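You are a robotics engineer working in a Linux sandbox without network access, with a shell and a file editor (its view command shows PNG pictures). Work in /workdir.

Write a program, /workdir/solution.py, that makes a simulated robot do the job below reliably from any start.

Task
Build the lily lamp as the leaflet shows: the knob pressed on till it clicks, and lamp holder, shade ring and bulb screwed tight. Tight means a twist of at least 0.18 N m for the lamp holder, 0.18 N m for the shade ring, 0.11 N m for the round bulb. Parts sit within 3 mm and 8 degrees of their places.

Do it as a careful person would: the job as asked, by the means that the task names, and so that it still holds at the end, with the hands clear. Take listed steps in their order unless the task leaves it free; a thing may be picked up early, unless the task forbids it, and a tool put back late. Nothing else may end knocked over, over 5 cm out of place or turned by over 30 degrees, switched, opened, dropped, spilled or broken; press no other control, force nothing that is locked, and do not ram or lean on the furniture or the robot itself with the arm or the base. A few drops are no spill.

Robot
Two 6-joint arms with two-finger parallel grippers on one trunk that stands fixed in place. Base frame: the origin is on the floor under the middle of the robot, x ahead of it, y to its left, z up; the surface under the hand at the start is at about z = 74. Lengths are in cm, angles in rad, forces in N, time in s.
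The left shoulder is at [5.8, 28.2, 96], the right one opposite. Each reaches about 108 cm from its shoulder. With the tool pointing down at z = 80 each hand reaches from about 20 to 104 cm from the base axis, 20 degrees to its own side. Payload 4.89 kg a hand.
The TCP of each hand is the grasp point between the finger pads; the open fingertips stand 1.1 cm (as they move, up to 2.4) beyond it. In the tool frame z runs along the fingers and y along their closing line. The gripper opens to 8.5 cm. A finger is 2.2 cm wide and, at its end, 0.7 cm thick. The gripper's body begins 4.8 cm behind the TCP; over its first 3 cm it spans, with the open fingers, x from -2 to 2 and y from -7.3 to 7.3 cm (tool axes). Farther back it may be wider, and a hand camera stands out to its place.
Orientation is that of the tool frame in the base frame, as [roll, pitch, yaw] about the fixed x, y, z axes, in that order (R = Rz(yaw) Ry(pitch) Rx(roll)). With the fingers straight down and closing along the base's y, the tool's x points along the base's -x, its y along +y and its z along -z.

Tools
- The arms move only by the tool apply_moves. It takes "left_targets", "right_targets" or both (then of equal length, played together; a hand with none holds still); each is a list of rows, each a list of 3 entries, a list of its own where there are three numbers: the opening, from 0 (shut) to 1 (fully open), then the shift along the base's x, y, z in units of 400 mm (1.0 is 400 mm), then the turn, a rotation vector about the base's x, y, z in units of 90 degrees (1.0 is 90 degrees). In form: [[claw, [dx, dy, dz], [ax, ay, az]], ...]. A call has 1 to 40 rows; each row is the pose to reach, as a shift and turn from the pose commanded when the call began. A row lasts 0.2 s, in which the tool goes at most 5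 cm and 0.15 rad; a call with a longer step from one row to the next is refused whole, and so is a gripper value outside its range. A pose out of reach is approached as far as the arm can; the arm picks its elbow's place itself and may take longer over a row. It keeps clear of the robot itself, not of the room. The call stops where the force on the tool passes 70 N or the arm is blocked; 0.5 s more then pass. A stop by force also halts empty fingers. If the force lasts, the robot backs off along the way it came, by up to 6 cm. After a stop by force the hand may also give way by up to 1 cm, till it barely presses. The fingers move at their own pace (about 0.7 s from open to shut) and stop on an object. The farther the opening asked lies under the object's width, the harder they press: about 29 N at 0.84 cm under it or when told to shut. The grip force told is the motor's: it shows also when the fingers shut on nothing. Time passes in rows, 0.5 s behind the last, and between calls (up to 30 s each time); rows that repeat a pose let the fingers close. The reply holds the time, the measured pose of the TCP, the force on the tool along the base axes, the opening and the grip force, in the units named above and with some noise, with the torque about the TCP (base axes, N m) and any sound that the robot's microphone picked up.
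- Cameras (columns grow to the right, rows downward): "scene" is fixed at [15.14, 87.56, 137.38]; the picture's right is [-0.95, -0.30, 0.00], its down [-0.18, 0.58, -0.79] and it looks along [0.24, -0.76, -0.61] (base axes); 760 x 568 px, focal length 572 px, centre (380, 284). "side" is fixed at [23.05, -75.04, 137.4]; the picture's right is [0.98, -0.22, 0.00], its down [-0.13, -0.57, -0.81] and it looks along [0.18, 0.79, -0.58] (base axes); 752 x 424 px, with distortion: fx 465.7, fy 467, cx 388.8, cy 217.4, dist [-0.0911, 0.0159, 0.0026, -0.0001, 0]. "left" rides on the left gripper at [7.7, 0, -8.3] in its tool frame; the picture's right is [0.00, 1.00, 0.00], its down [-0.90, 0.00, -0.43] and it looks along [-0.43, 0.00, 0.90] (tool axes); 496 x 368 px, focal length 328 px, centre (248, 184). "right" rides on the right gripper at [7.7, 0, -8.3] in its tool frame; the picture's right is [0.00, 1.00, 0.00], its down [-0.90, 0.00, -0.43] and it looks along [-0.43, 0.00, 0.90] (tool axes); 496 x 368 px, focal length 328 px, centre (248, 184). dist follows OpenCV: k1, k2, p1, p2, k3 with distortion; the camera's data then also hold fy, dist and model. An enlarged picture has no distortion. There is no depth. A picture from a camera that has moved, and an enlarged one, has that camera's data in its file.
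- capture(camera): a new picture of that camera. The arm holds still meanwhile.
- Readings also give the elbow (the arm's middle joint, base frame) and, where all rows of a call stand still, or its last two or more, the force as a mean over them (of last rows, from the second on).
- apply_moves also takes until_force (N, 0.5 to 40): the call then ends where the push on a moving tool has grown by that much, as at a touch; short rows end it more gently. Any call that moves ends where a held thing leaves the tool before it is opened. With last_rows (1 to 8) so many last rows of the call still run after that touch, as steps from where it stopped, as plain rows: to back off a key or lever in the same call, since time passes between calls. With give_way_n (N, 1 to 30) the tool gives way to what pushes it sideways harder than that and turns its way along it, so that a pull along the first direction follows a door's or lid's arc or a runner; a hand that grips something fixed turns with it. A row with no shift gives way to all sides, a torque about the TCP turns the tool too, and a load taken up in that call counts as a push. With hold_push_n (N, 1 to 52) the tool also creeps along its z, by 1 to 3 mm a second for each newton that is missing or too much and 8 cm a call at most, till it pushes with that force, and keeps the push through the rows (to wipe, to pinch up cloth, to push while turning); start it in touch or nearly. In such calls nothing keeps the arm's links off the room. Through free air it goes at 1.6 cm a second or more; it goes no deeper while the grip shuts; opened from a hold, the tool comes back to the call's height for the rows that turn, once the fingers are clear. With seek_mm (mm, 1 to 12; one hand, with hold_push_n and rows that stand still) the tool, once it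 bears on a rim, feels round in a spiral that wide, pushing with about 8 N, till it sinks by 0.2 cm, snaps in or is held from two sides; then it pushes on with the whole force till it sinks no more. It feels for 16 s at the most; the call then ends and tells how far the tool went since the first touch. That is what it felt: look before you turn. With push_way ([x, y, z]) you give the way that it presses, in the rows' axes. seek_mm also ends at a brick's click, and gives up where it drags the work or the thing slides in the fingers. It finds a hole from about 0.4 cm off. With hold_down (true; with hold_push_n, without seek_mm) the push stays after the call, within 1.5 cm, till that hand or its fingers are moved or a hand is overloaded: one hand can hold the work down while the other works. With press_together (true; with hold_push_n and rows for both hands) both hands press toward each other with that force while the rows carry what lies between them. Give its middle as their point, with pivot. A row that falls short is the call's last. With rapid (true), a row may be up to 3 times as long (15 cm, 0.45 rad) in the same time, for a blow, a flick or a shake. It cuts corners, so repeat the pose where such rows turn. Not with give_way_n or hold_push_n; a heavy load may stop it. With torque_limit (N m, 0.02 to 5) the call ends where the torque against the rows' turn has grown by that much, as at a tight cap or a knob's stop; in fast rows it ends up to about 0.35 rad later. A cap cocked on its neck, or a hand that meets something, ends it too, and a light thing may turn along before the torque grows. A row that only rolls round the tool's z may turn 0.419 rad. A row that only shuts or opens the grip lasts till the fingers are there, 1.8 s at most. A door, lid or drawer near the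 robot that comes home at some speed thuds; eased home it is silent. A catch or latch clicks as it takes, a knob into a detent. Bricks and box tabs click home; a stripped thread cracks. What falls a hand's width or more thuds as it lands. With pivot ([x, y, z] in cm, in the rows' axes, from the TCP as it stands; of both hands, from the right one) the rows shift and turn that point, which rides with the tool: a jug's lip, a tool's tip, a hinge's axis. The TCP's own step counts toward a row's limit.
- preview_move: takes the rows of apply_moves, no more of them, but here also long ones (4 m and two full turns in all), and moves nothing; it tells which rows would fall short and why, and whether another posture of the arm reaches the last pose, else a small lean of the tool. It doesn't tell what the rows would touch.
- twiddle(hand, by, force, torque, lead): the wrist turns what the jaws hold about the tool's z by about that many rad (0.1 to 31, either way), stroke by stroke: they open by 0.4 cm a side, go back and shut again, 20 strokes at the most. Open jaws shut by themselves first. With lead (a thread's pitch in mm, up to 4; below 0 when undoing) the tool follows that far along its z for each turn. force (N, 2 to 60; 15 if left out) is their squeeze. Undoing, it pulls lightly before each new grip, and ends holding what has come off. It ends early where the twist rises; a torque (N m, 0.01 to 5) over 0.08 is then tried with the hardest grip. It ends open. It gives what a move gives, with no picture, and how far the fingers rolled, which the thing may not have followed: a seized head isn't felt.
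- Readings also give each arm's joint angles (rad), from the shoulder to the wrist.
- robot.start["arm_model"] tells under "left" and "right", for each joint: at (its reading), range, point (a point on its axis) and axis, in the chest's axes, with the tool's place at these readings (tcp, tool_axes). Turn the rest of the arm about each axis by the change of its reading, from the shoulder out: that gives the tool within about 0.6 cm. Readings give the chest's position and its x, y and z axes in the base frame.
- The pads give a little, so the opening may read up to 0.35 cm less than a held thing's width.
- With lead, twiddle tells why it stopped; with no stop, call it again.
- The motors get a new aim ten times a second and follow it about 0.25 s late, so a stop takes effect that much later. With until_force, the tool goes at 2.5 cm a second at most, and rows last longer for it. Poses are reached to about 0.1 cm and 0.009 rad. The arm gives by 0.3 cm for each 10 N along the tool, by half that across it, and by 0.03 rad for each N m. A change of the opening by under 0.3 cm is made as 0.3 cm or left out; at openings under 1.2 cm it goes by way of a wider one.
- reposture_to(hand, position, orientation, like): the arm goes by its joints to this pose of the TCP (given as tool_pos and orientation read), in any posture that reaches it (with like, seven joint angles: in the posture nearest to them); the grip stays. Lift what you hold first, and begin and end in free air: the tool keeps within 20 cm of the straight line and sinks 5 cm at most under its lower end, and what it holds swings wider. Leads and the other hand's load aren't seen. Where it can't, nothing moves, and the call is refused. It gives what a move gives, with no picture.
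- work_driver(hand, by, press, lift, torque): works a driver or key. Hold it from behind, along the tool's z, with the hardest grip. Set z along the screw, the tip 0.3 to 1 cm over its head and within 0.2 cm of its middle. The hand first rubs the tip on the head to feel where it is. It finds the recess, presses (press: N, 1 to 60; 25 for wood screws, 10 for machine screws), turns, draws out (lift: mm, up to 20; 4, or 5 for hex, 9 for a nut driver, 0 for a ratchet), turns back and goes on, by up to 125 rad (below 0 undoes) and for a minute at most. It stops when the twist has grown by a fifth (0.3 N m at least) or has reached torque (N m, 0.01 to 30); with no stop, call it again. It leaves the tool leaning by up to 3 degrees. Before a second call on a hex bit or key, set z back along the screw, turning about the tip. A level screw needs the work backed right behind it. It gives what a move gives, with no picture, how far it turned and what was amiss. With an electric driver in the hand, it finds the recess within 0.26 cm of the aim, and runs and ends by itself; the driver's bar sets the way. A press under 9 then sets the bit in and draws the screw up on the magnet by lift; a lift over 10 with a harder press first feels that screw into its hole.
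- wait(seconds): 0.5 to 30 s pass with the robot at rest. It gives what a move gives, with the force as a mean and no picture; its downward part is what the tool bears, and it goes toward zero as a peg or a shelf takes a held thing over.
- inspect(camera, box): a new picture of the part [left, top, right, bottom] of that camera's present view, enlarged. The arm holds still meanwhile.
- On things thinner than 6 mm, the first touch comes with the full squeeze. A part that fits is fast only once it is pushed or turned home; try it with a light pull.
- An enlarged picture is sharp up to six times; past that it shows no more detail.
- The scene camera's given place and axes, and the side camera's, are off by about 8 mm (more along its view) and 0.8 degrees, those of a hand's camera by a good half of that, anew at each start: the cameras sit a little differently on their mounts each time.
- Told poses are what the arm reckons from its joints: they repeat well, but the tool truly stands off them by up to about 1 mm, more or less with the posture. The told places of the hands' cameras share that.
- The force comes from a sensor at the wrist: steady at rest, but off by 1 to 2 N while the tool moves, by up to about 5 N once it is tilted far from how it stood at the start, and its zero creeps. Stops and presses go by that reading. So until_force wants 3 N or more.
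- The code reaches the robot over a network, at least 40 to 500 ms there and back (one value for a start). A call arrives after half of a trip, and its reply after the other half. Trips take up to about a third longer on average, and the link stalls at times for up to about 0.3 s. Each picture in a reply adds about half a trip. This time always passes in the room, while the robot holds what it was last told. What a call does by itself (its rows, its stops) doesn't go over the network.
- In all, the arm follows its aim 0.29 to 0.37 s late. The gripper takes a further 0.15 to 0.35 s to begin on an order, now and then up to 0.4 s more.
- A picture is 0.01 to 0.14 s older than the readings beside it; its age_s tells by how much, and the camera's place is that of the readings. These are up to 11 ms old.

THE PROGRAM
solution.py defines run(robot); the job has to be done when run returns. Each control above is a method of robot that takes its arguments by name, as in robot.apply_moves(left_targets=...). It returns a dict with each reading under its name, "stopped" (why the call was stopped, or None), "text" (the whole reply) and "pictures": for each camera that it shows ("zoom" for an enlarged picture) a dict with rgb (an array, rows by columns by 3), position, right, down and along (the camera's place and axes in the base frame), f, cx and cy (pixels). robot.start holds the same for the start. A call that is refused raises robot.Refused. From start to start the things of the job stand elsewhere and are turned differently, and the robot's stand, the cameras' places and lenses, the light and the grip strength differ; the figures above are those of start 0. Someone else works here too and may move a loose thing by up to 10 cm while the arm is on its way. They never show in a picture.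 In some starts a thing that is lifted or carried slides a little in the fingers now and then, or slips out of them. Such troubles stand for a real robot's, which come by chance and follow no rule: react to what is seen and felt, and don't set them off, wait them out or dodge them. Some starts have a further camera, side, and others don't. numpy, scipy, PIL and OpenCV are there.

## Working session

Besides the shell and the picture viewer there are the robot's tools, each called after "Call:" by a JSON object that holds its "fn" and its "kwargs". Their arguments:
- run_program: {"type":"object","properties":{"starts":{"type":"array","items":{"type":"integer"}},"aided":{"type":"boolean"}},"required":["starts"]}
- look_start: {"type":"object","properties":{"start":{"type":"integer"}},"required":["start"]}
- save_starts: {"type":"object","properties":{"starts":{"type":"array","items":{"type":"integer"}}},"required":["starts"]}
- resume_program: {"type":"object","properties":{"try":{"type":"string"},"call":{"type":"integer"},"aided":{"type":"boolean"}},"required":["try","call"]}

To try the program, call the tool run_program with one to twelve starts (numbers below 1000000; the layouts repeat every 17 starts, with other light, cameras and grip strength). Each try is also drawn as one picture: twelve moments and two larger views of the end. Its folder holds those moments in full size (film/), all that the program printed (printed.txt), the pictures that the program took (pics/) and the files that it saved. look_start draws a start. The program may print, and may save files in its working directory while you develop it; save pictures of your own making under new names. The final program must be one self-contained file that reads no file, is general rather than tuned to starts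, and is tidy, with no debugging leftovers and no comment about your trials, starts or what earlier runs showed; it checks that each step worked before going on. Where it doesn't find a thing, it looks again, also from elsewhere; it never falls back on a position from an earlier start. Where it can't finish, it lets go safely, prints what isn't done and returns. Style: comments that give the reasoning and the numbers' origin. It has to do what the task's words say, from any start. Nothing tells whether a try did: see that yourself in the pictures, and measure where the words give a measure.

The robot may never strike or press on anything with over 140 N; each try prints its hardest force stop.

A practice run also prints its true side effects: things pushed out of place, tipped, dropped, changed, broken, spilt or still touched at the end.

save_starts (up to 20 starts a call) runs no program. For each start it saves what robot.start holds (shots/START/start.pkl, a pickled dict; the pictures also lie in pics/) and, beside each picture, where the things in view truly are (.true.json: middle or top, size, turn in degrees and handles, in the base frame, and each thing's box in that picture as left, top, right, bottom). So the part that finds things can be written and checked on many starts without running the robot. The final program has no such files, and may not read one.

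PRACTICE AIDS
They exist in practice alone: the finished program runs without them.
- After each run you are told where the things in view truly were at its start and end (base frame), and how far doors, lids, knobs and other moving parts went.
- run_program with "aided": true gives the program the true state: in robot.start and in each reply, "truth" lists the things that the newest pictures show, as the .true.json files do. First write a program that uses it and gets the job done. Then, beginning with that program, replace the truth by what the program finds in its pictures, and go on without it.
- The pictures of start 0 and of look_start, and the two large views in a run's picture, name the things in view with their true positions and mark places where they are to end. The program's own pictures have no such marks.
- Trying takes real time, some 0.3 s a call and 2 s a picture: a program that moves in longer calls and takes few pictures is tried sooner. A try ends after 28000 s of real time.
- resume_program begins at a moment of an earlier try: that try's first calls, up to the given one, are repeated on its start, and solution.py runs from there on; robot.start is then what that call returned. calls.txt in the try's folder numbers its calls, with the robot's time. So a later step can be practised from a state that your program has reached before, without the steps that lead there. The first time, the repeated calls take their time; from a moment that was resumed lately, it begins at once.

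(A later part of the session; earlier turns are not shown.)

```bash
cd /workdir && sed -n 1640,2219p solution.py
```

```text
    # ---- taking stock

    def survey(self, places, height):
        """Pictures straight down on these places of the board's frame."""
        views = []
        for x, y in places:
            at = carry(self.board, (x, y, 0))
            hand = self.hands[int(y < 0)]
            for bearing in hand.sign * np.array([-90, 180, 90, 0]) * DEG:
                T = hand.gaze(at, height, bearing, 0)
                if hand.reaches(T):
                    self.travel(hand, T)
                    views.append(hand.look())
                    break
        return views

    def lamp_views(self, hand):
        """Close pictures that show the knob's place and the lamp's top, if any can."""
        things = self.lamp + self.coming
        top = max(ROD_TOP, *(thing.pose[2, 3] - BOARD_LEVEL + thing.kind.height for thing in things))
        marks = carry(self.foot, [SHAFT + 1.8 * UP, (0, 0, top + 0.2)])
        return self.close_views([hand], carry(self.foot, 0.5 * top * UP), 0.7 * top, marks, things, 30 * DEG)

    def sight_lamp(self, hand, screens=()):
        """Measures the lamp's place with the hand that is to work on it, so that most
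        of that arm's own error cancels. Gives the pictures."""
        views, foot = self.lamp_views(hand), self.foot
        if self.astray:
            foot, _ = fit_lamp(views, foot, [], [], (1, 1, 0.01, 0.01), (1.0, 0.6, 0.3, 0.15))
            foot = find_lamp_yaw(views, self.board, foot, self.mounted)
        foot, worth = fit_lamp(views, foot, self.mounted, [thing.model for thing in screens],
                               (0.3, 0.3, 0.003, 0.05), (0.4, 0.2, 0.1, 0.05))
        self.correct_foot(foot, len(worth) > 50 and worth.mean() > 0.4)
        self.sighted_by = hand
        return views

    def correct_foot(self, foot, fits):
        """Takes a new measure of the foot's pose. Two pictures tell its turn by the knob, and only to about
        2 degrees, far worse than the six of the calibration. So a smaller change is taken for noise."""
        self.astray = not fits
        if self.astray:
            raise Setback("the lamp isn't where it was")
        turn = wrap(yaw_of(foot) - yaw_of(self.foot))
        told = bool(self.mounted) and abs(turn) > 2.5 * DEG
        self.foot = upright((*foot[:2, 3], BOARD_LEVEL), yaw_of(self.foot) + turn * told)

    def find_threaded(self, views, rises=(0,)):
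        """The next step's part if close pictures of the lamp show it there, at whatever turn and
        at one of these heights over its place; else None."""
        part, screens, best, found = self.coming[0], [thing.model for thing in self.lamp], 0.0, None
        for rise, turn in itertools.product(rises, np.arange(0, part.kind.period + 1e-6, 12 * DEG)):
            seen, worth = fit_thing(Thing(part.kind, part.pose @ upright(rise * UP, turn)), views, screens,
                                    (0.1, 0.1, 0.3, 0.03, 0.03, 0.1), (0.5, 0.3, 0.15, 0.08, 0.05))
            # Either test alone can be passed by what is on the lamp already.
            if worth > 0.38 and tilt_of(seen.pose) < 6 * DEG and norm((seen.pose - part.pose)[:2, 3]) < 0.4:
                share = colour_share(seen, views, self.board, screens)
                if share > 0.35 and worth + share > best:
                    best, found = worth + share, Thing(part.kind, seen.pose, threaded=True)
            if best > 1.3:
                break
        return found

    def examine(self, guess, beside, known):
        """A loose part's exact pose from close by, or None if it isn't there. known are the parts as they were."""
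        cloud, near = guess.cloud(0.6), self.around(guess, beside)
        views = self.close_views(self.hands, guess.middle, guess.kind.shape.radius + 1.5,
                                 cloud[::len(cloud) // 30 + 1], self.lamp + near, 0.0)
        thing = measure(guess, views, self.board, near) if len(views) == 2 else None
        if thing and thing.kind.reversible and thing.pose[:3, 2] @ self.top_of(thing, known) < 0:
            return thing.upended()
        return thing

    def top_of(self, thing, known):
        """Roughly where the top of a part points that looks the same from both ends; it should go on the way
        up that it was laid out. It points as it last did; if the part is new, upward, or away from the board
        that it has toppled off."""
        axis = thing.pose[:3, 2]
        like = [other for other in known if other.kind is thing.kind and abs(other.pose[:3, 2] @ axis) > 0.7]
        if like:
            return min(like, key=lambda other: norm(other.middle - thing.middle)).pose[:3, 2]
        place = carry(inverse(self.board), thing.middle)[:2]
        return UP + self.board[:3, :2] @ unit(place - np.clip(place, -BOARD_HALF, BOARD_HALF))

    def take_stock(self):
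        """Finds the lamp and measures all parts that are still to go onto it. What a
        round of pictures doesn't show is sought in the next, from other places."""
        known, self.loose, step = self.loose, [], STEPS[len(self.mounted)]
        rounds = (([(-4, y) for y in (42, 24, 6, -6, -24, -42)], 42),
                  ([(x, y) for y in (50, 30, 12, -12, -30, -50) for x in (-16, 10)], 42),
                  ([(x, y) for y in (60, 20, -20, -60) for x in (-10, 20)], 56))
        for number, (places, height) in enumerate(rounds):
            views = self.survey(places, height)
            if number == 0:
                self.board = fit_board(views, self.board, (1.0, 0.4, 0.2))
                close = self.find_lamp_again(views)
                self.loose += filter(None, [self.find_threaded(close)])
            elif number == 1 and self.missing(step.kind):       # it may be stuck on its way down
                self.loose += filter(None, [self.find_threaded(close, np.arange(0.8, step.depth + 0.4, 0.8))])
            guesses, lamp = [], self.lamp[int(number > 0):]     # from the second round on, also on the foot
            for kind in filter(self.missing, SEARCH_ORDER):
                guesses += search(views, kind, self.missing(kind), self.board, lamp + self.loose + guesses)
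            guesses.sort(key=lambda guess: guess.middle[1])
            while guesses:
                thing = self.examine(guesses.pop(), self.loose + guesses, known)
                if thing:
                    self.loose.append(thing)
            if len(self.loose) >= len(STEPS) - len(self.mounted):
                return

    def find_lamp_again(self, views):
        """Finds the lamp in pictures from above, measures its place, and gives the close pictures of it."""
        foot = find_lamp(views, self.board, self.mounted, yaw_of(self.foot))
        if foot is None and self.astray:
            raise Setback("the lamp isn't to be seen")
        foot = self.foot if foot is None else foot      # the close pictures will tell
        hand = self.hands[int(foot[1, 3] < 0)]
        if self.astray or norm(foot[:2, 3] - self.foot[:2, 3]) > 1.5:
            self.foot, self.astray = foot, bool(self.mounted)
            if not self.mounted:    # only the calibration tells the turn as finely as the knob needs it
                self.calibrate_camera(hand)
        return self.sight_lamp(hand, self.coming)


# ------------------------------------------------------------------------ building

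ATTEMPTS = 5        # at each step
HOVER = 3.0         # how high over its way in a held part is measured
STROKE = 2.75       # the roll on either side of a screwing stroke; 40 rows of ROW_TURN allow 2.8
STROKE_PUSH = 4     # keeps a part on its thread, and the foot on the board
RISEN = 0.1         # a twist (N m) that is twice what a free thread takes
ON_TIP = 85 * DEG   # the tilt at which a leaf stands on its tip, some 20 degrees short of its balance


def on_tip(T, tilt):
    """The pose of a leaf at T when it is tilted to this angle on its tip, which stays over its place on the board."""
    tip = LEAF.shape.points[LEAF.shape.points[:, 0].argmax()]
    axes = rot((0, 0, np.arctan2(-T[0, 1], T[1, 1]))) @ rot((0, tilt, 0))
    return resting(LEAF, axes, carry(T, tip) + axes @ (LEAF.shape.middle - tip), BOARD_LEVEL).pose


class Builder:
    """Takes the parts and puts them onto the lamp."""

    def __init__(self, robot):
        self.link = Link(robot)
        self.bench = Bench(self.link)
        self.tried = []         # plans that have been begun; after a setback another grip is chosen
        self.taken = None       # the part in hand, as it lay

    # ---- choosing

    def plan(self, thing, goals, straight=False):
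        bench = self.bench
        rest = [other for other in bench.loose if other is not thing]
        fast = bench.lamp + bench.fixtures
        return best_plan(bench.hands, thing, goals, Room(bench.board, [thing], rest + fast),
                         Room(bench.board, fast, rest), Room(bench.board, [], bench.lamp), straight, self.tried)

    def free_spots(self, thing):
        """Three places on the board with room for a thing and the hand, roomy and near ones first."""
        bench = self.bench
        tree = cKDTree(np.vstack([other.cloud(0.6)[:, :2] for other in bench.others(thing)]))
        places = carry(bench.board, [(x, y, 0) for x in np.arange(-10, 11, 2) for y in np.arange(-36, 37, 2)])
        room = np.minimum(tree.query(places[:, :2])[0] - thing.kind.shape.radius, 8)
        # With the tool upright an arm can't come within 28 cm of its base.
        out = np.min([norm((places - hand.base)[:, :2]) for hand in bench.hands], axis=0) > 34
        spots = []
        for i in np.argsort(0.05 * norm(places - thing.middle) - room):
            if room[i] > 1.5 and out[i] and all(norm(places[i] - spot) > 6 for spot in spots + [thing.middle]):
                spots.append(places[i])
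        return spots[:3]

    def resting_poses(self, thing):
        """Ways to leave a thing, each with a choice of turns: upright if that can be, else as it lies now, and
        then best with its top away from the robot, where the hand has room to lean over it. One grip can't
        right a part that is upside down, so that is laid on its side instead, and a leaf stood on its tip."""
        kind, spots, tilt = thing.kind, self.free_spots(thing), tilt_of(thing.pose)
        standing = ([Thing(kind, self.bench.stand.pose)] if kind is BULB
                    else [resting(kind, np.eye(3), spot, BOARD_LEVEL) for spot in spots])
        axes = rot((0, kind.lying, 0)) if tilt > 135 * DEG else squared(thing)[:3, :3]
        lying = [resting(kind, axes, spot, BOARD_LEVEL) for spot in spots if tilt > 10 * DEG]

        def turns(left):
            return [left.swivelled(turn * UP).pose for turn in np.arange(0, 360, 15) * DEG]

        yield from map(turns, standing)
        if kind is LEAF and tilt > ON_TIP:
            yield from ([on_tip(T, ON_TIP) for T in turns(left)] for left in standing)
        else:
            yield from filter(None, ([T for T in turns(left) if T[0, 2] > 0.5] for left in lying))
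            yield from map(turns, lying)

    def detour(self, thing):
        """A plan that leaves a thing in the open, where it is easier to take, or None."""
        return next(filter(None, (self.plan(thing, goals) for goals in self.resting_poses(thing))), None)

    # ---- taking and putting down

    def take(self, plan):
        """Takes a part up, after a last look on the way down: somebody may have moved it."""
        bench, hand, thing = self.bench, plan.arm, plan.thing
        known = min(bench.loose, key=lambda other: norm(other.middle - thing.middle))
        self.tried.append(plan)
        hand.set_fingers(width_of(thing.kind) + PLAY)
        bench.travel(hand, way_in(plan.pick, thing.threaded)[0])
        screens = [other.model for other in bench.around(known, bench.loose)]
        view = hand.look(thing.middle, thing.kind.shape.radius + 1.5)
        seen, worth = fit_thing(thing, [view], screens, (0.2, 0.2, 0.003, 0.001, 0.001, 0.03), (0.3, 0.15, 0.08, 0.05))
        if worth < 0.4 or colour_share(seen, [view], bench.board, screens) < 0.3:
            raise Setback(f"the {thing.kind.name} isn't where it was")
        P = seen.pose @ inverse(thing.pose) @ plan.pick
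        start, near, over = way_in(P, thing.threaded)
        try:
            stopped = hand.play(hand.line(hand.pose, near, 0.5) + hand.line(near, over, 0.5) + hand.line(over, P, 0.25),
                                until_force=4)
            if stopped and norm(hand.pose[:3, 3] - P[:3, 3]) > 0.25:
                raise Setback(f"the hand touched something on its way to the {thing.kind.name}")
            held = inverse(hand.pose) @ seen.pose
            hand.set_fingers(0)
            # The pads give by up to 0.3, and a hub that is caught 10 degrees askew is 0.15 wider.
            if not -0.3 < hand.gap - width_of(thing.kind) < 0.13:
                hand.set_fingers(width_of(thing.kind) + PLAY)
                raise Setback(f"the fingers didn't get the {thing.kind.name}")
            hand.load, self.taken = Thing(thing.kind, shift(y=-carry(held, grip_centre(thing.kind))[1]) @ held), thing
            bench.loose.remove(known)
        finally:
            back = over if norm(hand.pose[:3, 3] - P[:3, 3]) < 2 else hand.pose
            hand.follow(hand.line(hand.pose, back, 0.7) + hand.line(back, start, 2))

    @staticmethod
    def check_grip(hand, kind):
        if hand.gap < width_of(kind) - 0.4:
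            hand.load = None
            raise Setback(f"the {kind.name} isn't between the fingers")

    def measure_load(self, hand):
        """Measures how the part sits in the fingers: it may have slid or swung since it was taken."""
        bench, part = self.bench, hand.held(hand.pose)
        self.check_grip(hand, part.kind)
        own = hand.look(part.middle, part.kind.shape.radius + 1)
        side = bench.side_view(hand, part.middle, part.kind.shape.radius + 1)
        seen, worth = fit_load(part, own, side, [thing.model for thing in bench.lamp + [bench.stand]])
        if worth < (0.38 if part.kind in WHORLS else 0.46):     # three quarters of what a true fit is worth
            raise Setback(f"the {part.kind.name} doesn't sit in the fingers as it was taken")
        hand.load = Thing(part.kind, inverse(own.tool) @ seen.pose)

    def check_slip(self, hand, planned, goal):
        """If the part has slid or swung in the fingers, hand and arm go where they weren't planned to.
        The fingers may stand out under the ring, say, and would take the whorl there round with them."""
        bench, slip = self.bench, inverse(planned) @ hand.load.pose
        room = Room(bench.board, bench.lamp + bench.fixtures, bench.loose)
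        if (norm(slip[:3, 3]) > 0.3 or tilt_of(slip) > 5 * DEG) and not room.allows(hand, shift(z=0.4) @ goal):
            raise Setback(f"the {hand.load.kind.name} has moved too far in the fingers")

    def lower(self, hand, goal, depth=0.0):
        """Brings the held part down till it touches at a goal that lies so deep under a rim that
< truncated lines 257-287 >
    @staticmethod
    def release(hand, kind):
        """Opens the fingers and draws them straight up."""
        hand.set_fingers(width_of(kind) + PLAY)
        hand.load = None
        hand.go(shift(z=3) @ hand.pose, 1.0)

    def depth_of(self, goal):
        """How deep a place to leave a part lies under a rim: only the bulb's stand has one."""
        return STAND.height if norm(goal[:3, 3] - self.bench.stand.pose[:3, 3]) < 1 else 0.0

    @staticmethod
    def lay_leaf(hand, goal):
        """Draws the hub of a leaf that stands on its tip back and down, while the tool comes upright.
        The leaf swings between the pads till it lies on its blade, at about 20 degrees."""
        start, hub = hand.pose, carry(hand.load.pose, grip_centre(LEAF))
        lean, path = between(start[:3, 2], -UP), []
        for share in np.linspace(0, 1, 25)[1:]:
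            place = carry(on_tip(goal, ON_TIP + share * (20 * DEG - ON_TIP)), grip_centre(LEAF))
            path.append(pose(place, rot(share * lean) @ start[:3, :3]) @ pose(-hub))
        hand.play(path)
        hand.feel(-1.0, 4, 0.1)
        return on_tip(goal, 0)

    def set_down(self, hand, goal):
        """Leaves the held part at a place on the board, among the loose parts. Tells whether it came to rest there."""
        kind = hand.load.kind
        if not self.lower(hand, goal, self.depth_of(goal)):
            return False
        if kind is LEAF and np.isclose(tilt_of(goal), ON_TIP):
            goal = self.lay_leaf(hand, goal)
        self.release(hand, kind)
        self.bench.loose.append(Thing(kind, goal))
        return True

    def move_aside(self, plan):
        """Moves a part to another place on the board, or the bulb into its stand."""
        bench, hand, name = self.bench, plan.arm, plan.thing.kind.name
        self.take(plan)
        planned = hand.load.pose
        bench.travel(hand, shift(z=self.depth_of(plan.goal) + HOVER) @ plan.goal @ inverse(planned))
        self.measure_load(hand)
        self.check_slip(hand, planned, plan.goal)
        if not self.set_down(hand, plan.goal):
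            raise Setback(f"the {name} doesn't come to rest in its place")
        *rest, left = bench.loose
        seen = bench.examine(left, rest, [left])
        if seen is None:
            raise Setback(f"the {name} isn't where it was put down")
        bench.loose[-1] = seen

    def put_down(self, hand):
        """Leaves the held part at the first free place that its grip allows, or else where it came from."""
        bench, kind = self.bench, hand.load.kind
        room = Room(bench.board, bench.fixtures, bench.lamp + bench.loose)
        places = (next((goal for goal in goals if room.allows(hand, goal)), None)
                  for goals in self.resting_poses(self.taken))
        for goal in itertools.chain((goal for goal in places if goal is not None), [self.taken.pose]):
            with contextlib.suppress(OutOfReach):
                bench.travel(hand, shift(z=self.depth_of(goal) + HOVER) @ goal @ inverse(hand.load.pose))
                if self.set_down(hand, goal):
                    return
        raise Setback(f"there is no place to put the {kind.name} down")

    def empty_hands(self):
        for hand in self.bench.hands:
            if hand.load:
                hand.set_fingers(0)
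                if hand.gap > width_of(hand.load.kind) - 0.4:
                    self.put_down(hand)
            hand.load = None
            if hand.opening == 0:
                hand.set_fingers(hand.gap + PLAY)

    # ---- pressing and screwing

    def press(self, hand, step):
        """Presses the knob home with shut fingertips, as it would only slide between the pads."""
        bench = self.bench
        top, room = carry(bench.foot @ step.seat, KNOB.height * UP), Room(bench.board, bench.lamp[:1], bench.loose)
        # The tool leans a little, so that only one edge of the fingertips meets the knob's middle.
        poses = [pose(top) @ spin(z=way) @ spin(y=lean) @ FINGERS_DOWN @ shift(x=1.1 * np.sign(lean), z=-tip_reach(0))
                 for lean in (10 * DEG, -10 * DEG, 20 * DEG, -20 * DEG) for way in np.arange(0, 360, 30) * DEG]
        poses = [T for T in poses if room.suits(hand, T) and room.way_room(above(T), 0) > 1]
        if not poses:
            raise Setback("the knob can't be reached from above")
        hand.set_fingers(0)
        bench.travel(hand, shift(z=1.5) @ poses[0])
        # Push fits take up to 30 N, under which the arm gives 1 to 2 cm.
        hand.feel(-4.5, 35, 0.1)
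        hand.go(shift(z=3) @ hand.pose, 1.0)

    @staticmethod
    def turn_about(hand, centre, angle, **options):
        """Turns the tool about the upright through a centre, clockwise from above for a positive angle."""
        start, count = hand.pose, int(np.ceil(abs(angle) / ROW_TURN))
        return hand.play([pose(centre) @ spin(z=-angle * (i + 1) / count) @ pose(-centre) @ start
                          for i in range(count)], **options)

    def stroke(self, hand, centre):
        """Turns as far as the wrist goes, under a light push. Tells whether the twist has risen."""
        return bool(self.turn_about(hand, centre, STROKE - hand.roll, hold_push_n=STROKE_PUSH, torque_limit=RISEN))

    def start_thread(self, hand, step, goal):
        """Sets the held part onto its thread and turns it. Tells whether it then withstands a pull
        of 5 N, half of what would lift the lamp."""
        entry = shift(z=step.depth) @ goal
        # A part that stands on the rim instead would be thrown off by the turning.
        if not self.lower(hand, entry) or abs(hand.held(hand.pose).pose[2, 3] - entry[2, 3]) > 0.4:
            return False
        self.stroke(hand, goal[:3, 3])
        self.check_grip(hand, step.kind)
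        return hand.feel(0.8, STROKE_PUSH + 5, 0.1)

    def tighten(self, hand, step, centre):
        """Grips, and turns in small steps with a reading at rest after each, since a stop by torque
        comes up to 0.35 rad late. Gives the greatest twist, as a mean of three readings."""
        zero = np.mean([self.link.call("wait", seconds=0.5)[f"{hand.side}_moment"][2] for _ in range(4)])
        hand.set_fingers(0)
        # The foot slips on the board at 0.3 N m; this push of about 8 N nearly doubles that.
        hand.play([shift(z=-0.25) @ hand.pose])
        readings, twists = [0.0, 0.0], []
        for _ in range(45):
            self.turn_about(hand, centre, 0.028)
            readings.append(hand.read("moment")[2] - zero)
            twists.append(np.mean(readings[-3:]))
            # If it hasn't risen for ten steps, the fingers are slipping, or the part isn't down yet.
            if twists[-1] > step.twist[1] or (len(twists) > 15 and twists[-1] < twists[-11] + 0.02):
                break
        return max(twists)

    def screw(self, hand, step):
        """Turns a part down in strokes till the twist rises, and tightens it. The threads take up to five turns."""
        kind, seat, risen = step.kind, self.bench.foot @ step.seat, False
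        T = seat @ grip(kind, 0, 0, GRIPS[kind][1][0] + 0.2, False)
        if norm(hand.pose[:3, 3] - T[:3, 3]) > 5:
            hand.set_fingers(width_of(kind) + PLAY)
            self.bench.travel(hand, hand.rolled(shift(z=3) @ T, -STROKE))
        for _ in range(10):
            hand.set_fingers(width_of(kind) + PLAY)
            hand.go(hand.rolled(T, hand.roll), 0.5)
            hand.twist(-STROKE - hand.roll)
            hand.go(hand.rolled(T, -STROKE))
            twist = self.tighten(hand, step, seat[:3, 3]) if risen else 0.0
            if twist > step.twist[0] + 0.04:
                return self.release(hand, kind)
            if twist < RISEN:       # a part that is nearly tight gets only a new grip; a stroke would overdo it
                hand.set_fingers(0)
                self.check_grip(hand, kind)
                risen = self.stroke(hand, seat[:3, 3])
        raise Setback(f"the {kind.name} doesn't get tight")

    # ---- the steps

    def plan_step(self, step):
        """The best way to do a step. If there is none, the part or a neighbour is first moved aside."""
        bench = self.bench
        for _ in range(4):
            things = [thing for thing in bench.loose if thing.kind is step.kind]
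            things = [thing for thing in things if thing.threaded] or things
            if not things:
                raise Setback(f"the {step.kind.name} isn't to be seen")
            plans = [self.plan(thing, alike(step.kind, bench.foot @ step.seat), bool(step.twist)) for thing in things]
            if any(plans):
                return min(filter(None, plans), key=lambda plan: plan.cost)
            gaps = {other: cKDTree(things[0].cloud(0.6)).query(other.cloud(0.6))[0].min() for other in bench.loose}
            neighbours = [other for other in sorted(gaps, key=gaps.get) if gaps[other] < 6 and other not in things]
            plan = next(filter(None, map(self.detour, things + neighbours)), None)
            if plan:
                self.move_aside(plan)
            elif self.tried:        # only grips that have been tried are left
                self.tried.clear()
            else:
                break
        raise Setback(f"the {step.kind.name} can't be taken as it lies")

    def aim_at_lamp(self, hand, step):
        """A last look past the held part, from almost the posture in which it goes on."""
        bench = self.bench
        view = hand.look(carry(bench.foot, 0.5 * (step.seat[2, 3] + step.depth) * UP), 8)
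        foot, worth = fit_lamp([view], bench.foot, bench.mounted, [hand.held(hand.pose).model],
                               (0.1, 0.1, 0.003, 0.001), (0.2, 0.1, 0.05))
        if len(worth) > 50:
            bench.correct_foot(foot, worth.mean() > 0.3)

    def put_on(self, step):
        """Takes a step's part and leaves it on the lamp. Gives the hand that did it."""
        bench = self.bench
        plan = self.plan_step(step)
        hand, seat = plan.arm, inverse(bench.foot) @ plan.goal
        if step.kind is KNOB:       # only the calibration tells the foot's turn finely enough to hit the shaft
            bench.calibrate_camera(hand)
        elif bench.sighted_by is not hand:
            bench.sight_lamp(hand)
        self.take(plan)
        planned = hand.load.pose
        if step.twist:
            seat = seat @ spin(z=hand.roll_at(bench.foot @ seat @ inverse(hand.load.pose)) + STROKE)
        for _ in range(3):
            bench.travel(hand, shift(z=step.depth + HOVER) @ bench.foot @ seat @ inverse(hand.load.pose))
            self.measure_load(hand)
            self.aim_at_lamp(hand, step)
            goal = bench.foot @ seat
            self.check_slip(hand, planned, goal)
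            if self.start_thread(hand, step, goal) if step.twist else self.lower(hand, goal, step.depth):
                self.release(hand, step.kind)
                return hand
        # Upside down the ring sinks onto the whorls without meeting its thread; nothing else tells that.
        if step.kind is RING and hand.held(hand.pose).pose[2, 3] - goal[2, 3] < 0.2:
            hand.load, self.taken = hand.load.upended(), self.taken.upended()
        raise Setback(f"the {step.kind.name} doesn't go on")

    def mount(self, step):
        """Does one step of the leaflet and checks it in close pictures."""
        bench, kind = self.bench, step.kind
        # A part that may already be fast on the lamp is never lifted again: the lamp would come along.
        begun = [thing for thing in bench.loose if thing.threaded and (step.twist or kind is KNOB)]
        if begun:
            hand = bench.sighted_by
            bench.loose.remove(begun[0])
        else:
            self.link.clicked = False
            hand = self.put_on(step)
        if step.twist:
            self.screw(hand, step)
            bench.sighted_by = None     # the foot may have gone along a little
        elif kind is KNOB and not self.link.clicked:
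            self.press(hand, step)
        self.confirm(hand, step)
        bench.mounted.append(Thing(kind, step.seat))

    def confirm(self, hand, step):
        """Checks that a step's part sits well within the 3 mm and 8 degrees that the task allows."""
        bench, kind = self.bench, step.kind
        part = bench.find_threaded(bench.lamp_views(hand))
        if part is None:
            raise Setback(f"the {kind.name} isn't on the lamp")
        off = inverse(bench.foot @ step.seat) @ part.pose
        # Before its click the knob stands only 1.5 mm higher, which pictures from above can't tell.
        home = self.link.clicked if kind is KNOB else abs(off[2, 3]) < 0.25
        if not home or (kind.period and abs(wrap(yaw_of(off), kind.period)) > 3.5 * DEG):
            raise Setback(f"the {kind.name} doesn't sit right")

    def get_ready(self):
        bench = self.bench
        self.empty_hands()
        if bench.foot is None:
            bench.find_workplace()
        for hand in bench.hands:
            if hand.camera.mount is NOMINAL_MOUNT:
                bench.calibrate_camera(hand)
        bench.take_stock()

    def step_back(self):
        """Takes the hands well away from the lamp, and tells which petals a last look finds turned."""
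        bench, hand = self.bench, self.bench.hands[0]
        self.empty_hands()
        if bench.foot is None:
            return []
        bench.park(hand)
        things = bench.lamp
        views = bench.close_views([hand], carry(bench.foot, 12 * UP), 15, carry(bench.foot, [SHAFT]), things, 45 * DEG)
        turned_off = []
        for part, step in zip(things[1:], STEPS):
            if part.kind in WHORLS:
                screens = [other.model for other in things if other is not part]
                seen, _ = fit_thing(part, views, screens, (0.1, 0.1, 0.1, 0.01, 0.01, 0.2), (0.8, 0.4, 0.2, 0.1))
                if abs(yaw_of(inverse(part.pose) @ seen.pose) + step.drag) > 8 * DEG:
                    turned_off.append(part.kind.name)
        return turned_off

    def build(self):
        """Goes through the steps. After a setback it frees its hands and looks at everything anew."""
        bench, setbacks = self.bench, [0] * len(STEPS)
        while len(bench.mounted) < len(STEPS) and max(setbacks) < ATTEMPTS:
            try:
                self.get_ready()
                while len(bench.mounted) < len(STEPS):
                    self.mount(STEPS[len(bench.mounted)])
            except MISHAPS as setback:
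                setbacks[len(bench.mounted)] += 1
                print(f"Step {len(bench.mounted) + 1}: {setback}.")
        left = [step.kind.name for step in STEPS[len(bench.mounted):]]
        try:
            left += [f"{name} (turned too far)" for name in self.step_back()]
        except MISHAPS as setback:
            print(f"While clearing the hands: {setback}.")
        print("Not done: " + ", ".join(left) + "." if left else "The lamp is built.")


def run(robot):
    Builder(robot).build()
```

View /workdir/runs/043_start136/film.png

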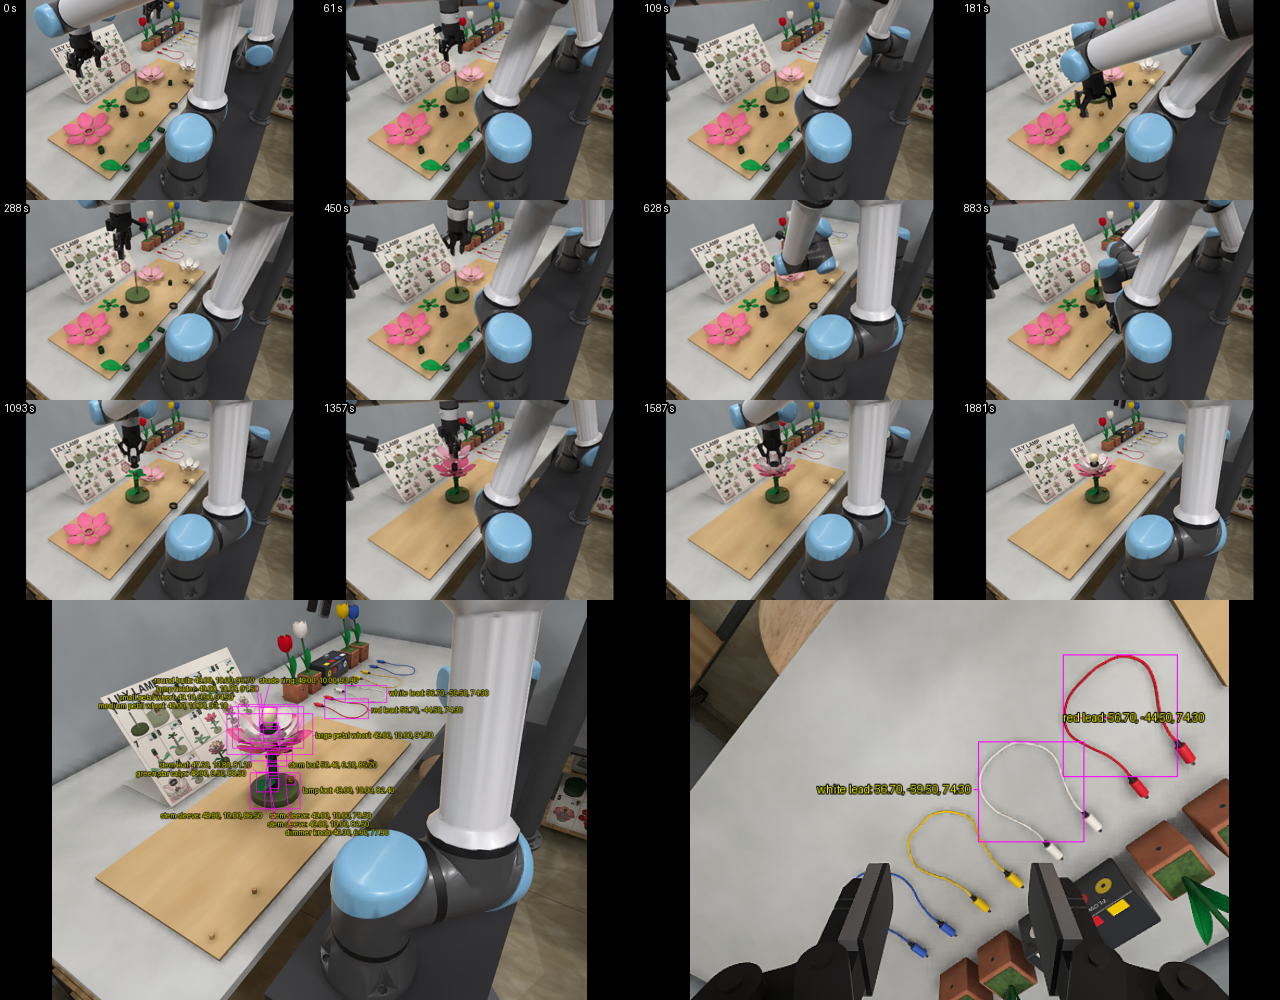

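```bash
cd /workdir && for s in 042_start119 042_start129 043_start130 043_start132 043_start133 043_start136; do echo "== $s"; ls runs/$s/pics | grep -v json | awk -F'[_.]' '{printf "%s%s ", $1, substr($2,1,1)}' | fold -w 220; echo; done; cat dev/mont.py
```

```text
== 042_start119
000l 000r 000s 000s 004l 008r 013z 016z 019z 021z 025z 027z 032z 034z 037z 040z 043z 045z 050l 052l 055l 059r 062r 065r 069z 071z 074z 076z 079z 081z 084z 086z 088z 091z 093z 096z 098z 101z 103z 106z 108z 110z 113z 115z 
119z 121z 123z 125z 128z 130z 132z 135z 138z 141z 143z 145z 147z 150z 153z 159z 161z 164z 177z 179z 183z 185z 188z 197l 200l 202l 205r 207r 209r 213z 215z 217z 220z 222z 224z 226z 228z 230z 233z 235z 237z 239z 241z 244z 
246z 248z 250z 253z 255z 258z 260z 262z 264z 266z 268z 271z 273z 276z 281z 283z 286z 295z 298z 301z 303z 306z 312z 314z 316z 325z 328z 331z 336z 338z 340z 350z 352z 355z 361z 363z 365z 370z 372z 379z 381z 385z 391z 393z 
401z 403z 405z 407z 410z 416z 418z 420z 425z 428z 434z 436z 439z 441z 444z 449z 452z 454z 463z 465z 468z 473z 475z 478z 546z 548z 550z 552z 555z 560z 562z 564z 574z 576z 579z 581z 584z 589z 591z 593z 603z 605z 608z 613z 
615z 617z 627z 629z 632z 634z 637z 642z 644z 646z 697z 699z 704z 709z 711z 721z 723z 725z 727z 730z 736z 738z 740z 793z 795z 798z 800z 
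== 042_start129
000l 000r 000s 000s 004l 008r 013z 015z 018z 020z 023z 025z 030z 032z 035z 037z 040z 042z 047l 049l 052l 057r 059r 061r 065z 068z 071z 073z 076z 078z 080z 083z 085z 088z 090z 093z 095z 097z 100z 102z 104z 107z 111z 113z 
115z 117z 120z 122z 124z 127z 129z 131z 135z 137z 139z 142z 144z 146z 149z 155z 158z 160z 174z 176z 179z 185z 187z 189z 199z 202z 205z 210z 213z 215z 220z 223z 230z 232z 236z 241z 244z 252z 254z 258z 263z 265z 268z 277z 
279z 283z 288z 290z 292z 302z 304z 307z 313z 315z 323z 326z 329z 334z 336z 338z 348z 350z 353z 358z 361z 363z 372z 374z 377z 380z 383z 388z 390z 392z 463z 465z 468z 470z 473z 479z 481z 483z 492z 494z 497z 500z 503z 508z 
510z 512z 521z 523z 527z 532z 534z 536z 545z 547z 551z 553z 556z 562z 564z 566z 611z 613z 616z 622l 624l 626l 629r 631r 633r 636z 638z 642z 644z 649z 654z 656z 668z 670z 672z 674z 677z 682z 684z 686z 733z 735z 739z 741z 
== 043_start130
000l 000r 000s 000s 003l 008r 013z 015z 018z 021z 024z 026z 031z 033z 036z 039z 042z 044z 049l 051l 054l 058r 061r 064r 066z 069z 073z 076z 078z 081z 083z 086z 088z 091z 093z 095z 098z 100z 103z 105z 109z 111z 113z 116z 
118z 120z 123z 125z 127z 129z 132z 134z 138z 140z 142z 144z 147z 149z 152z 158z 160z 163z 176z 178z 182z 187z 190z 192z 202z 204z 207z 213z 215z 217z 227z 229z 233z 235z 238z 244z 246z 248z 258z 260z 263z 266z 269z 274z 
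276z 279z 288z 290z 294z 299z 301z 303z 313z 315z 318z 325l 327l 329l 332r 334r 336r 338z 340z 344z 346z 348z 350z 353z 355z 357z 360z 362z 364z 366z 368z 370z 372z 375z 377z 381z 386z 388z 390z 400z 402z 405z 407z 410z 
415z 418z 420z 488z 490z 493z 496z 499z 504z 506z 508z 518z 520z 523z 525z 528z 533z 535z 537z 547z 549z 552z 557z 559z 561z 571z 573z 576z 581z 583z 592z 594z 597z 602z 604z 606z 652z 654z 658z 663z 665z 675z 677z 679z 
681z 684z 690z 692z 694z 741z 743z 746z 748z 
== 043_start132
000l 000r 000s 000s 004l 008r 013z 015z 018z 020z 023z 025z 030z 032z 035z 037z 040z 042z 047l 049l 052l 056r 059r 061r 066z 069z 072z 074z 077z 079z 081z 084z 086z 089z 091z 094z 096z 098z 101z 103z 107z 109z 111z 114z 
116z 118z 121z 123z 125z 128z 130z 132z 135z 137z 139z 141z 144z 146z 149z 155z 157z 160z 173z 175z 179z 181z 185z 190z 193z 195z 201z 203z 211z 213z 216z 222z 224z 226z 232z 234z 241z 244z 247z 252z 254z 257z 266z 268z 
272z 280l 282l 284l 288r 290r 292r 295z 297z 300z 302z 304z 306z 308z 310z 312z 314z 318z 320z 322z 324z 326z 328z 330z 332z 335z 337z 341z 346z 348z 357z 359z 362z 368z 370z 378z 380z 383z 389z 391z 393z 402z 404z 408z 
413z 415z 417z 426z 428z 432z 437z 439z 441z 450z 452z 456z 458z 461z 466z 468z 470z 536z 538z 542z 544z 547z 552z 554z 556z 565z 568z 571z 573z 576z 581z 583z 585z 594z 597z 600z 605z 607z 609z 618z 620z 623z 629z 631z 
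639z 641z 644z 649z 651z 653z 693z 695z 699z 704z 706z 717z 719z 723z 725z 728z 734z 736z 738z 783z 785z 788z 790z 
== 043_start133
000l 000r 000s 000s 003l 007r 012z 014z 017z 019z 022z 024z 029z 031z 034z 036z 039z 041z 046l 048l 051l 056r 058r 060r 064z 067z 070z 072z 075z 077z 080z 082z 084z 087z 089z 091z 094z 096z 099z 101z 103z 106z 110z 112z 
114z 116z 119z 121z 123z 126z 128z 130z 134z 136z 138z 141z 143z 145z 148z 154z 156z 159z 168z 170z 173z 176z 179z 185z 187z 189z 199z 201z 205z 207z 210z 216z 218z 220z 230z 232z 235z 241z 243z 245z 255z 257z 260z 266z 
268z 270z 280z 282z 285z 291z 293z 303z 305z 307z 309z 312z 317z 320z 322z 331z 333z 337z 339z 342z 347z 349z 351z 357z 359z 365z 368z 371z 373z 376z 381z 383z 386z 455z 457z 461z 463z 466z 468l 470l 472l 475r 477r 479r 
482z 485z 487z 489z 492z 494z 496z 498z 500z 502z 504z 506z 511z 516z 518z 520z 529z 531z 535z 537z 540z 545z 547z 549z 558z 561z 564z 569z 571z 573z 582z 584z 588z 590z 593z 599z 601z 603z 659z 661z 665z 670z 672z 682z 
685z 687z 689z 692z 697z 699z 701z 753z 755z 758z 760z 
== 043_start136
000l 000r 000s 000s 004l 008r 013z 015z 018z 020z 023z 025z 030z 032z 035z 037z 040z 042z 047l 049l 052l 057r 059r 061r 066z 069z 072z 074z 077z 079z 082z 084z 086z 089z 091z 094z 096z 099z 101z 104z 106z 108z 111z 113z 
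117z 119z 121z 123z 126z 128z 130z 133z 136z 139z 141z 143z 145z 148z 151z 157z 159z 161z 171z 173z 176z 179z 182z 188z 190z 192z 202z 205z 208z 210z 214z 219z 221z 224z 233z 236z 239z 244z 247z 249z 258z 261z 264z 269z 
272z 274z 283z 286z 288l 290l 292l 295r 297r 299r 303z 305z 307z 309z 311z 313z 315z 317z 320z 322z 324z 326z 329z 331z 333z 335z 338z 340z 344z 349z 351z 353z 363z 365z 369z 375z 377z 385z 387z 389z 392z 395z 400z 402z 
404z 414z 416z 419z 421z 424z 429z 431z 434z 443z 445z 448z 453z 456z 458z 526z 528z 530z 532z 535z 540z 542z 544z 554z 556z 559z 561z 564z 569z 571z 574z 583z 585z 588z 593z 595z 597z 607z 609z 612z 614z 617z 622z 624z 
626z 677z 679z 683z 688z 690z 697z 699z 705z 707z 709z 711z 714z 719z 721z 723z 773z 775z 779z 781z 
import sys,glob
from PIL import Image, ImageDraw
out=sys.argv[1]; cols=int(sys.argv[2]); fs=sys.argv[3:]
ims=[Image.open(f).convert('RGB') for f in fs]
w,h=496,368
import os
if os.environ.get('W'): w=int(os.environ['W']); h=int(w*368/496)
W=Image.new('RGB',(w*cols,h*((len(ims)+cols-1)//cols)))
for i,(im,f) in enumerate(zip(ims,fs)):
    s=min(w/im.width,h/im.height); im=im.resize((int(im.width*s),int(im.height*s)),Image.LANCZOS)
    ImageDraw.Draw(im).text((3,3),f.split('/')[-1][:-4],fill=(255,255,0),stroke_width=1,stroke_fill=(0,0,0))
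    W.paste(im,((i%cols)*w,(i//cols)*h))
W.save(out)
```

```bash
cd /workdir && p() { s=$1; shift; for n in "$@"; do ls runs/$s/pics/${n}_*.png | head -1; done; }; W=330 python dev/mont.py /tmp/retry.png 4 $(p 042_start119 183 188 213 215) $(p 042_start129 611 616 636 642) $(p 043_start130 313 318 338 344) $(p 043_start132 266 272 295 300) $(p 043_start133 461 466 482 487) $(p 043_start136 272 283 286 303)
```

```text
(no output)
```

View /tmp/retry.png

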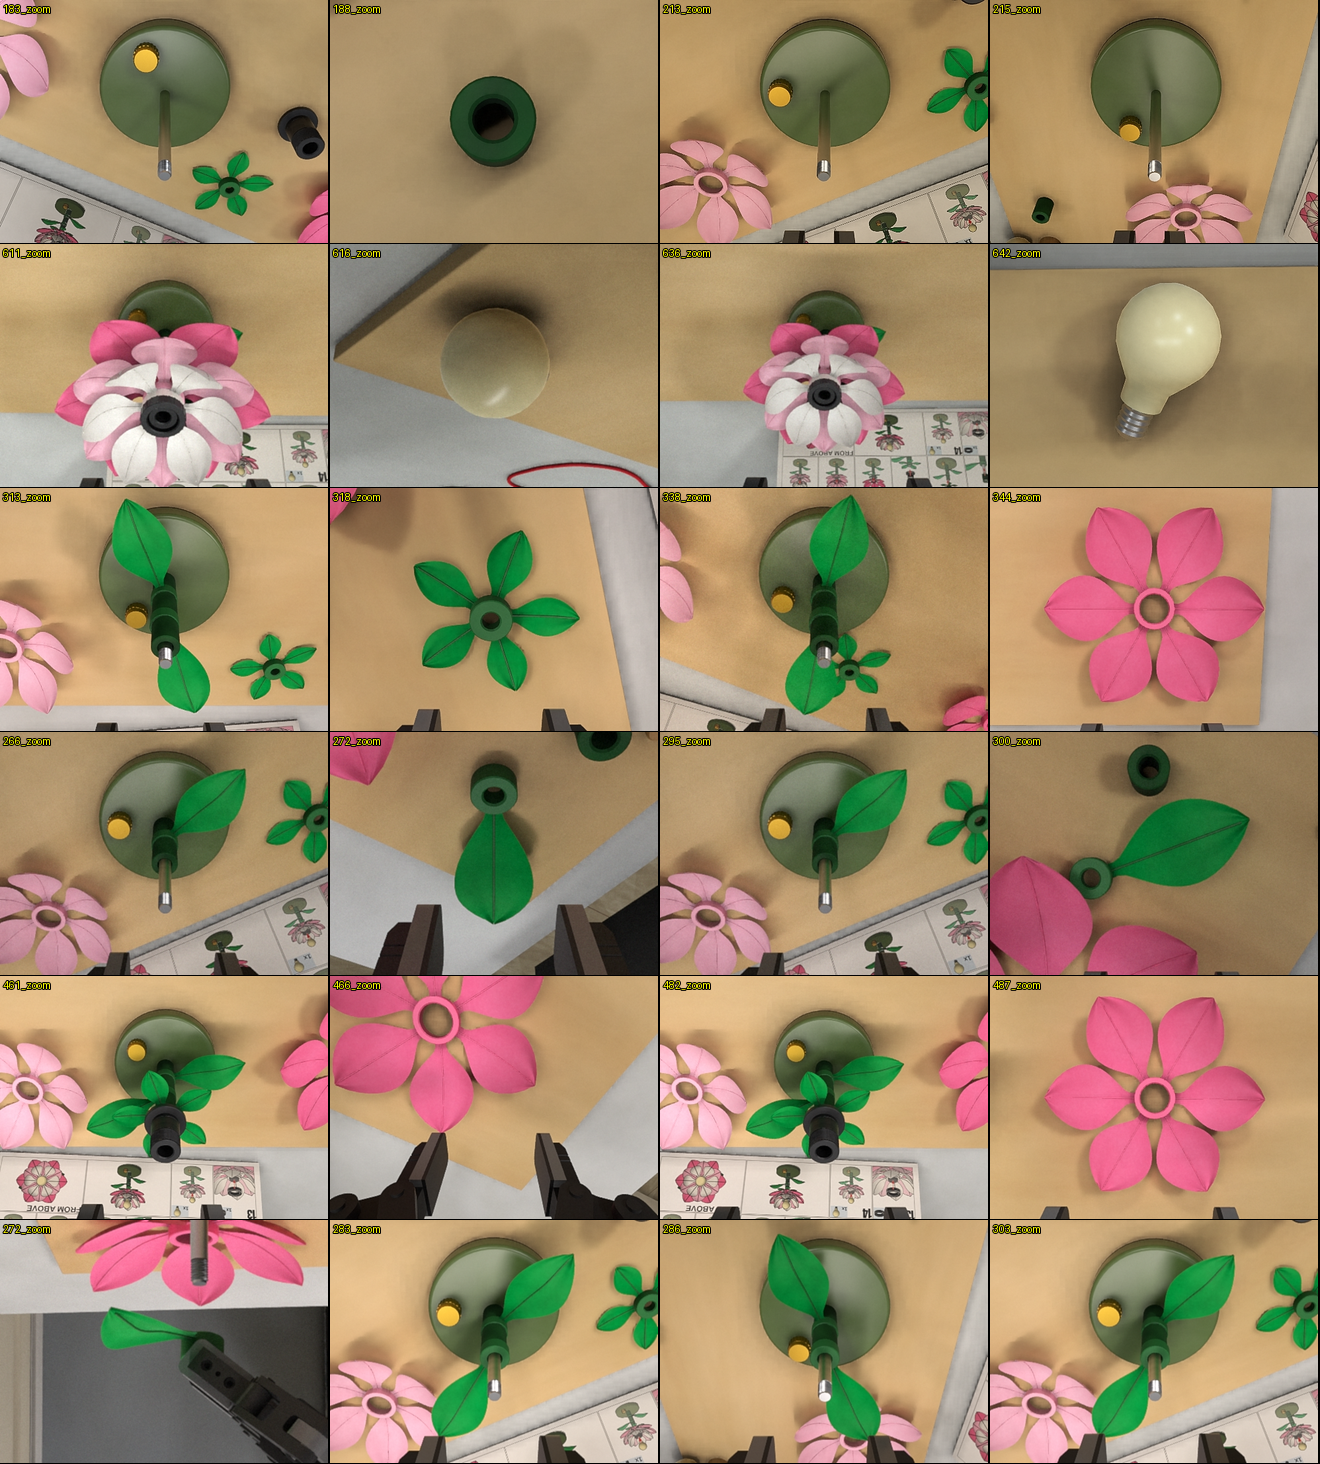

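```bash
cd /workdir && p() { s=$1; shift; for n in "$@"; do ls runs/$s/pics/${n}_*.png | head -1; done; }; W=440 python dev/mont.py /tmp/retry2.png 3 $(p 042_start129 057 059 061 629 631 633 616 642 644) && sed -n 608,640p runs/042_start129/calls.txt; for s in 042_start119:186:198 043_start130:316:326 043_start132:270:281; do IFS=: read r a b <<< "$s"; echo $r; sed -n ${a},${b}p runs/$r/calls.txt | tr '\n' ';'; echo; done
```

```text
608 1572.3 s inspect
609 1578.3 s apply_moves
610 1578.4 s inspect
611 1586.0 s apply_moves
612 1586.1 s inspect
613 1589.7 s apply_moves
614 1589.8 s inspect
615 1591.6 s apply_moves
616 1595.4 s apply_moves
617 1595.5 s inspect
618 1602.6 s apply_moves
619 1605.0 s apply_moves
620 1607.8 s apply_moves
621 1615.8 s apply_moves
622 1615.9 s inspect
623 1620.9 s apply_moves
624 1621.0 s inspect
625 1626.0 s apply_moves
626 1627.6 s inspect
627 1629.0 s apply_moves
628 1631.3 s apply_moves
629 1633.4 s apply_moves
630 1645.2 s apply_moves
631 1647.6 s apply_moves
632 1649.1 s apply_moves
633 1650.9 s apply_moves
634 1652.1 s apply_moves
635 1654.4 s apply_moves
636 1658.0 s apply_moves
637 1659.2 s apply_moves
638 1661.4 s apply_moves
639 1670.2 s apply_moves
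640 1671.7 s apply_moves
042_start119
186 539.6 s apply_moves;187 539.9 s inspect;188 544.0 s apply_moves;189 544.3 s inspect;190 550.3 s apply_moves;191 550.6 s inspect;192 558.6 s apply_moves;193 559.0 s inspect;194 561.9 s apply_moves;195 562.3 s inspect;196 566.0 s apply_moves;197 566.4 s inspect;198 572.7 s apply_moves;
043_start130
316 877.5 s inspect;317 880.7 s apply_moves;318 881.0 s inspect;319 885.4 s apply_moves;320 885.6 s inspect;321 889.5 s apply_moves;322 889.7 s inspect;323 895.1 s apply_moves;324 900.7 s apply_moves;325 900.9 s inspect;326 904.6 s apply_moves;
043_start132
270 756.8 s apply_moves;271 762.3 s apply_moves;272 762.4 s inspect;273 765.7 s apply_moves;274 765.9 s inspect;275 771.3 s apply_moves;276 771.5 s inspect;277 775.4 s apply_moves;278 775.5 s inspect;279 781.0 s apply_moves;280 781.1 s inspect;281 783.8 s apply_moves;
```

View /tmp/retry2.png

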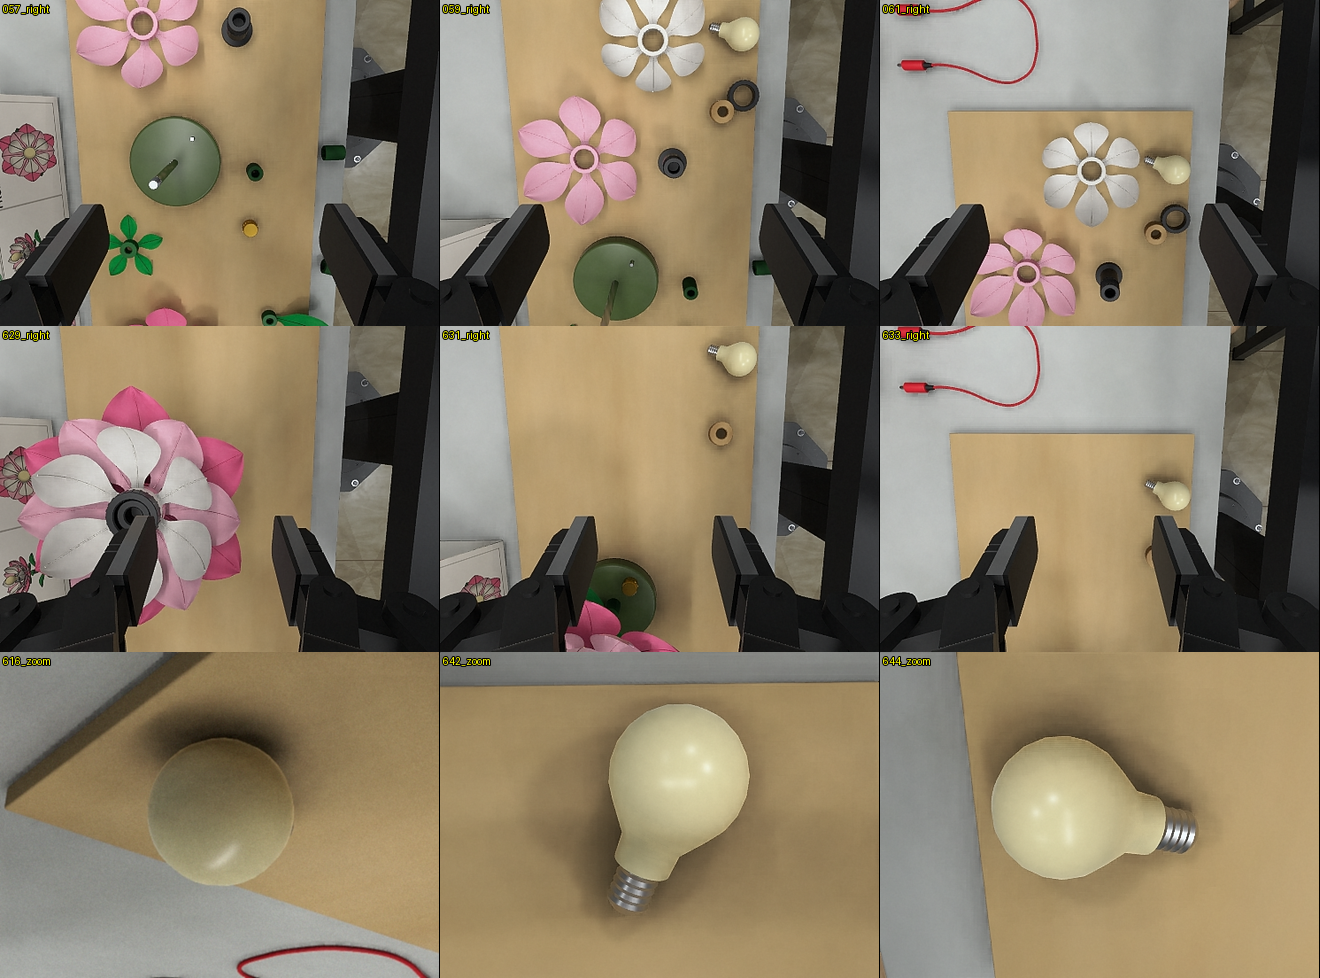

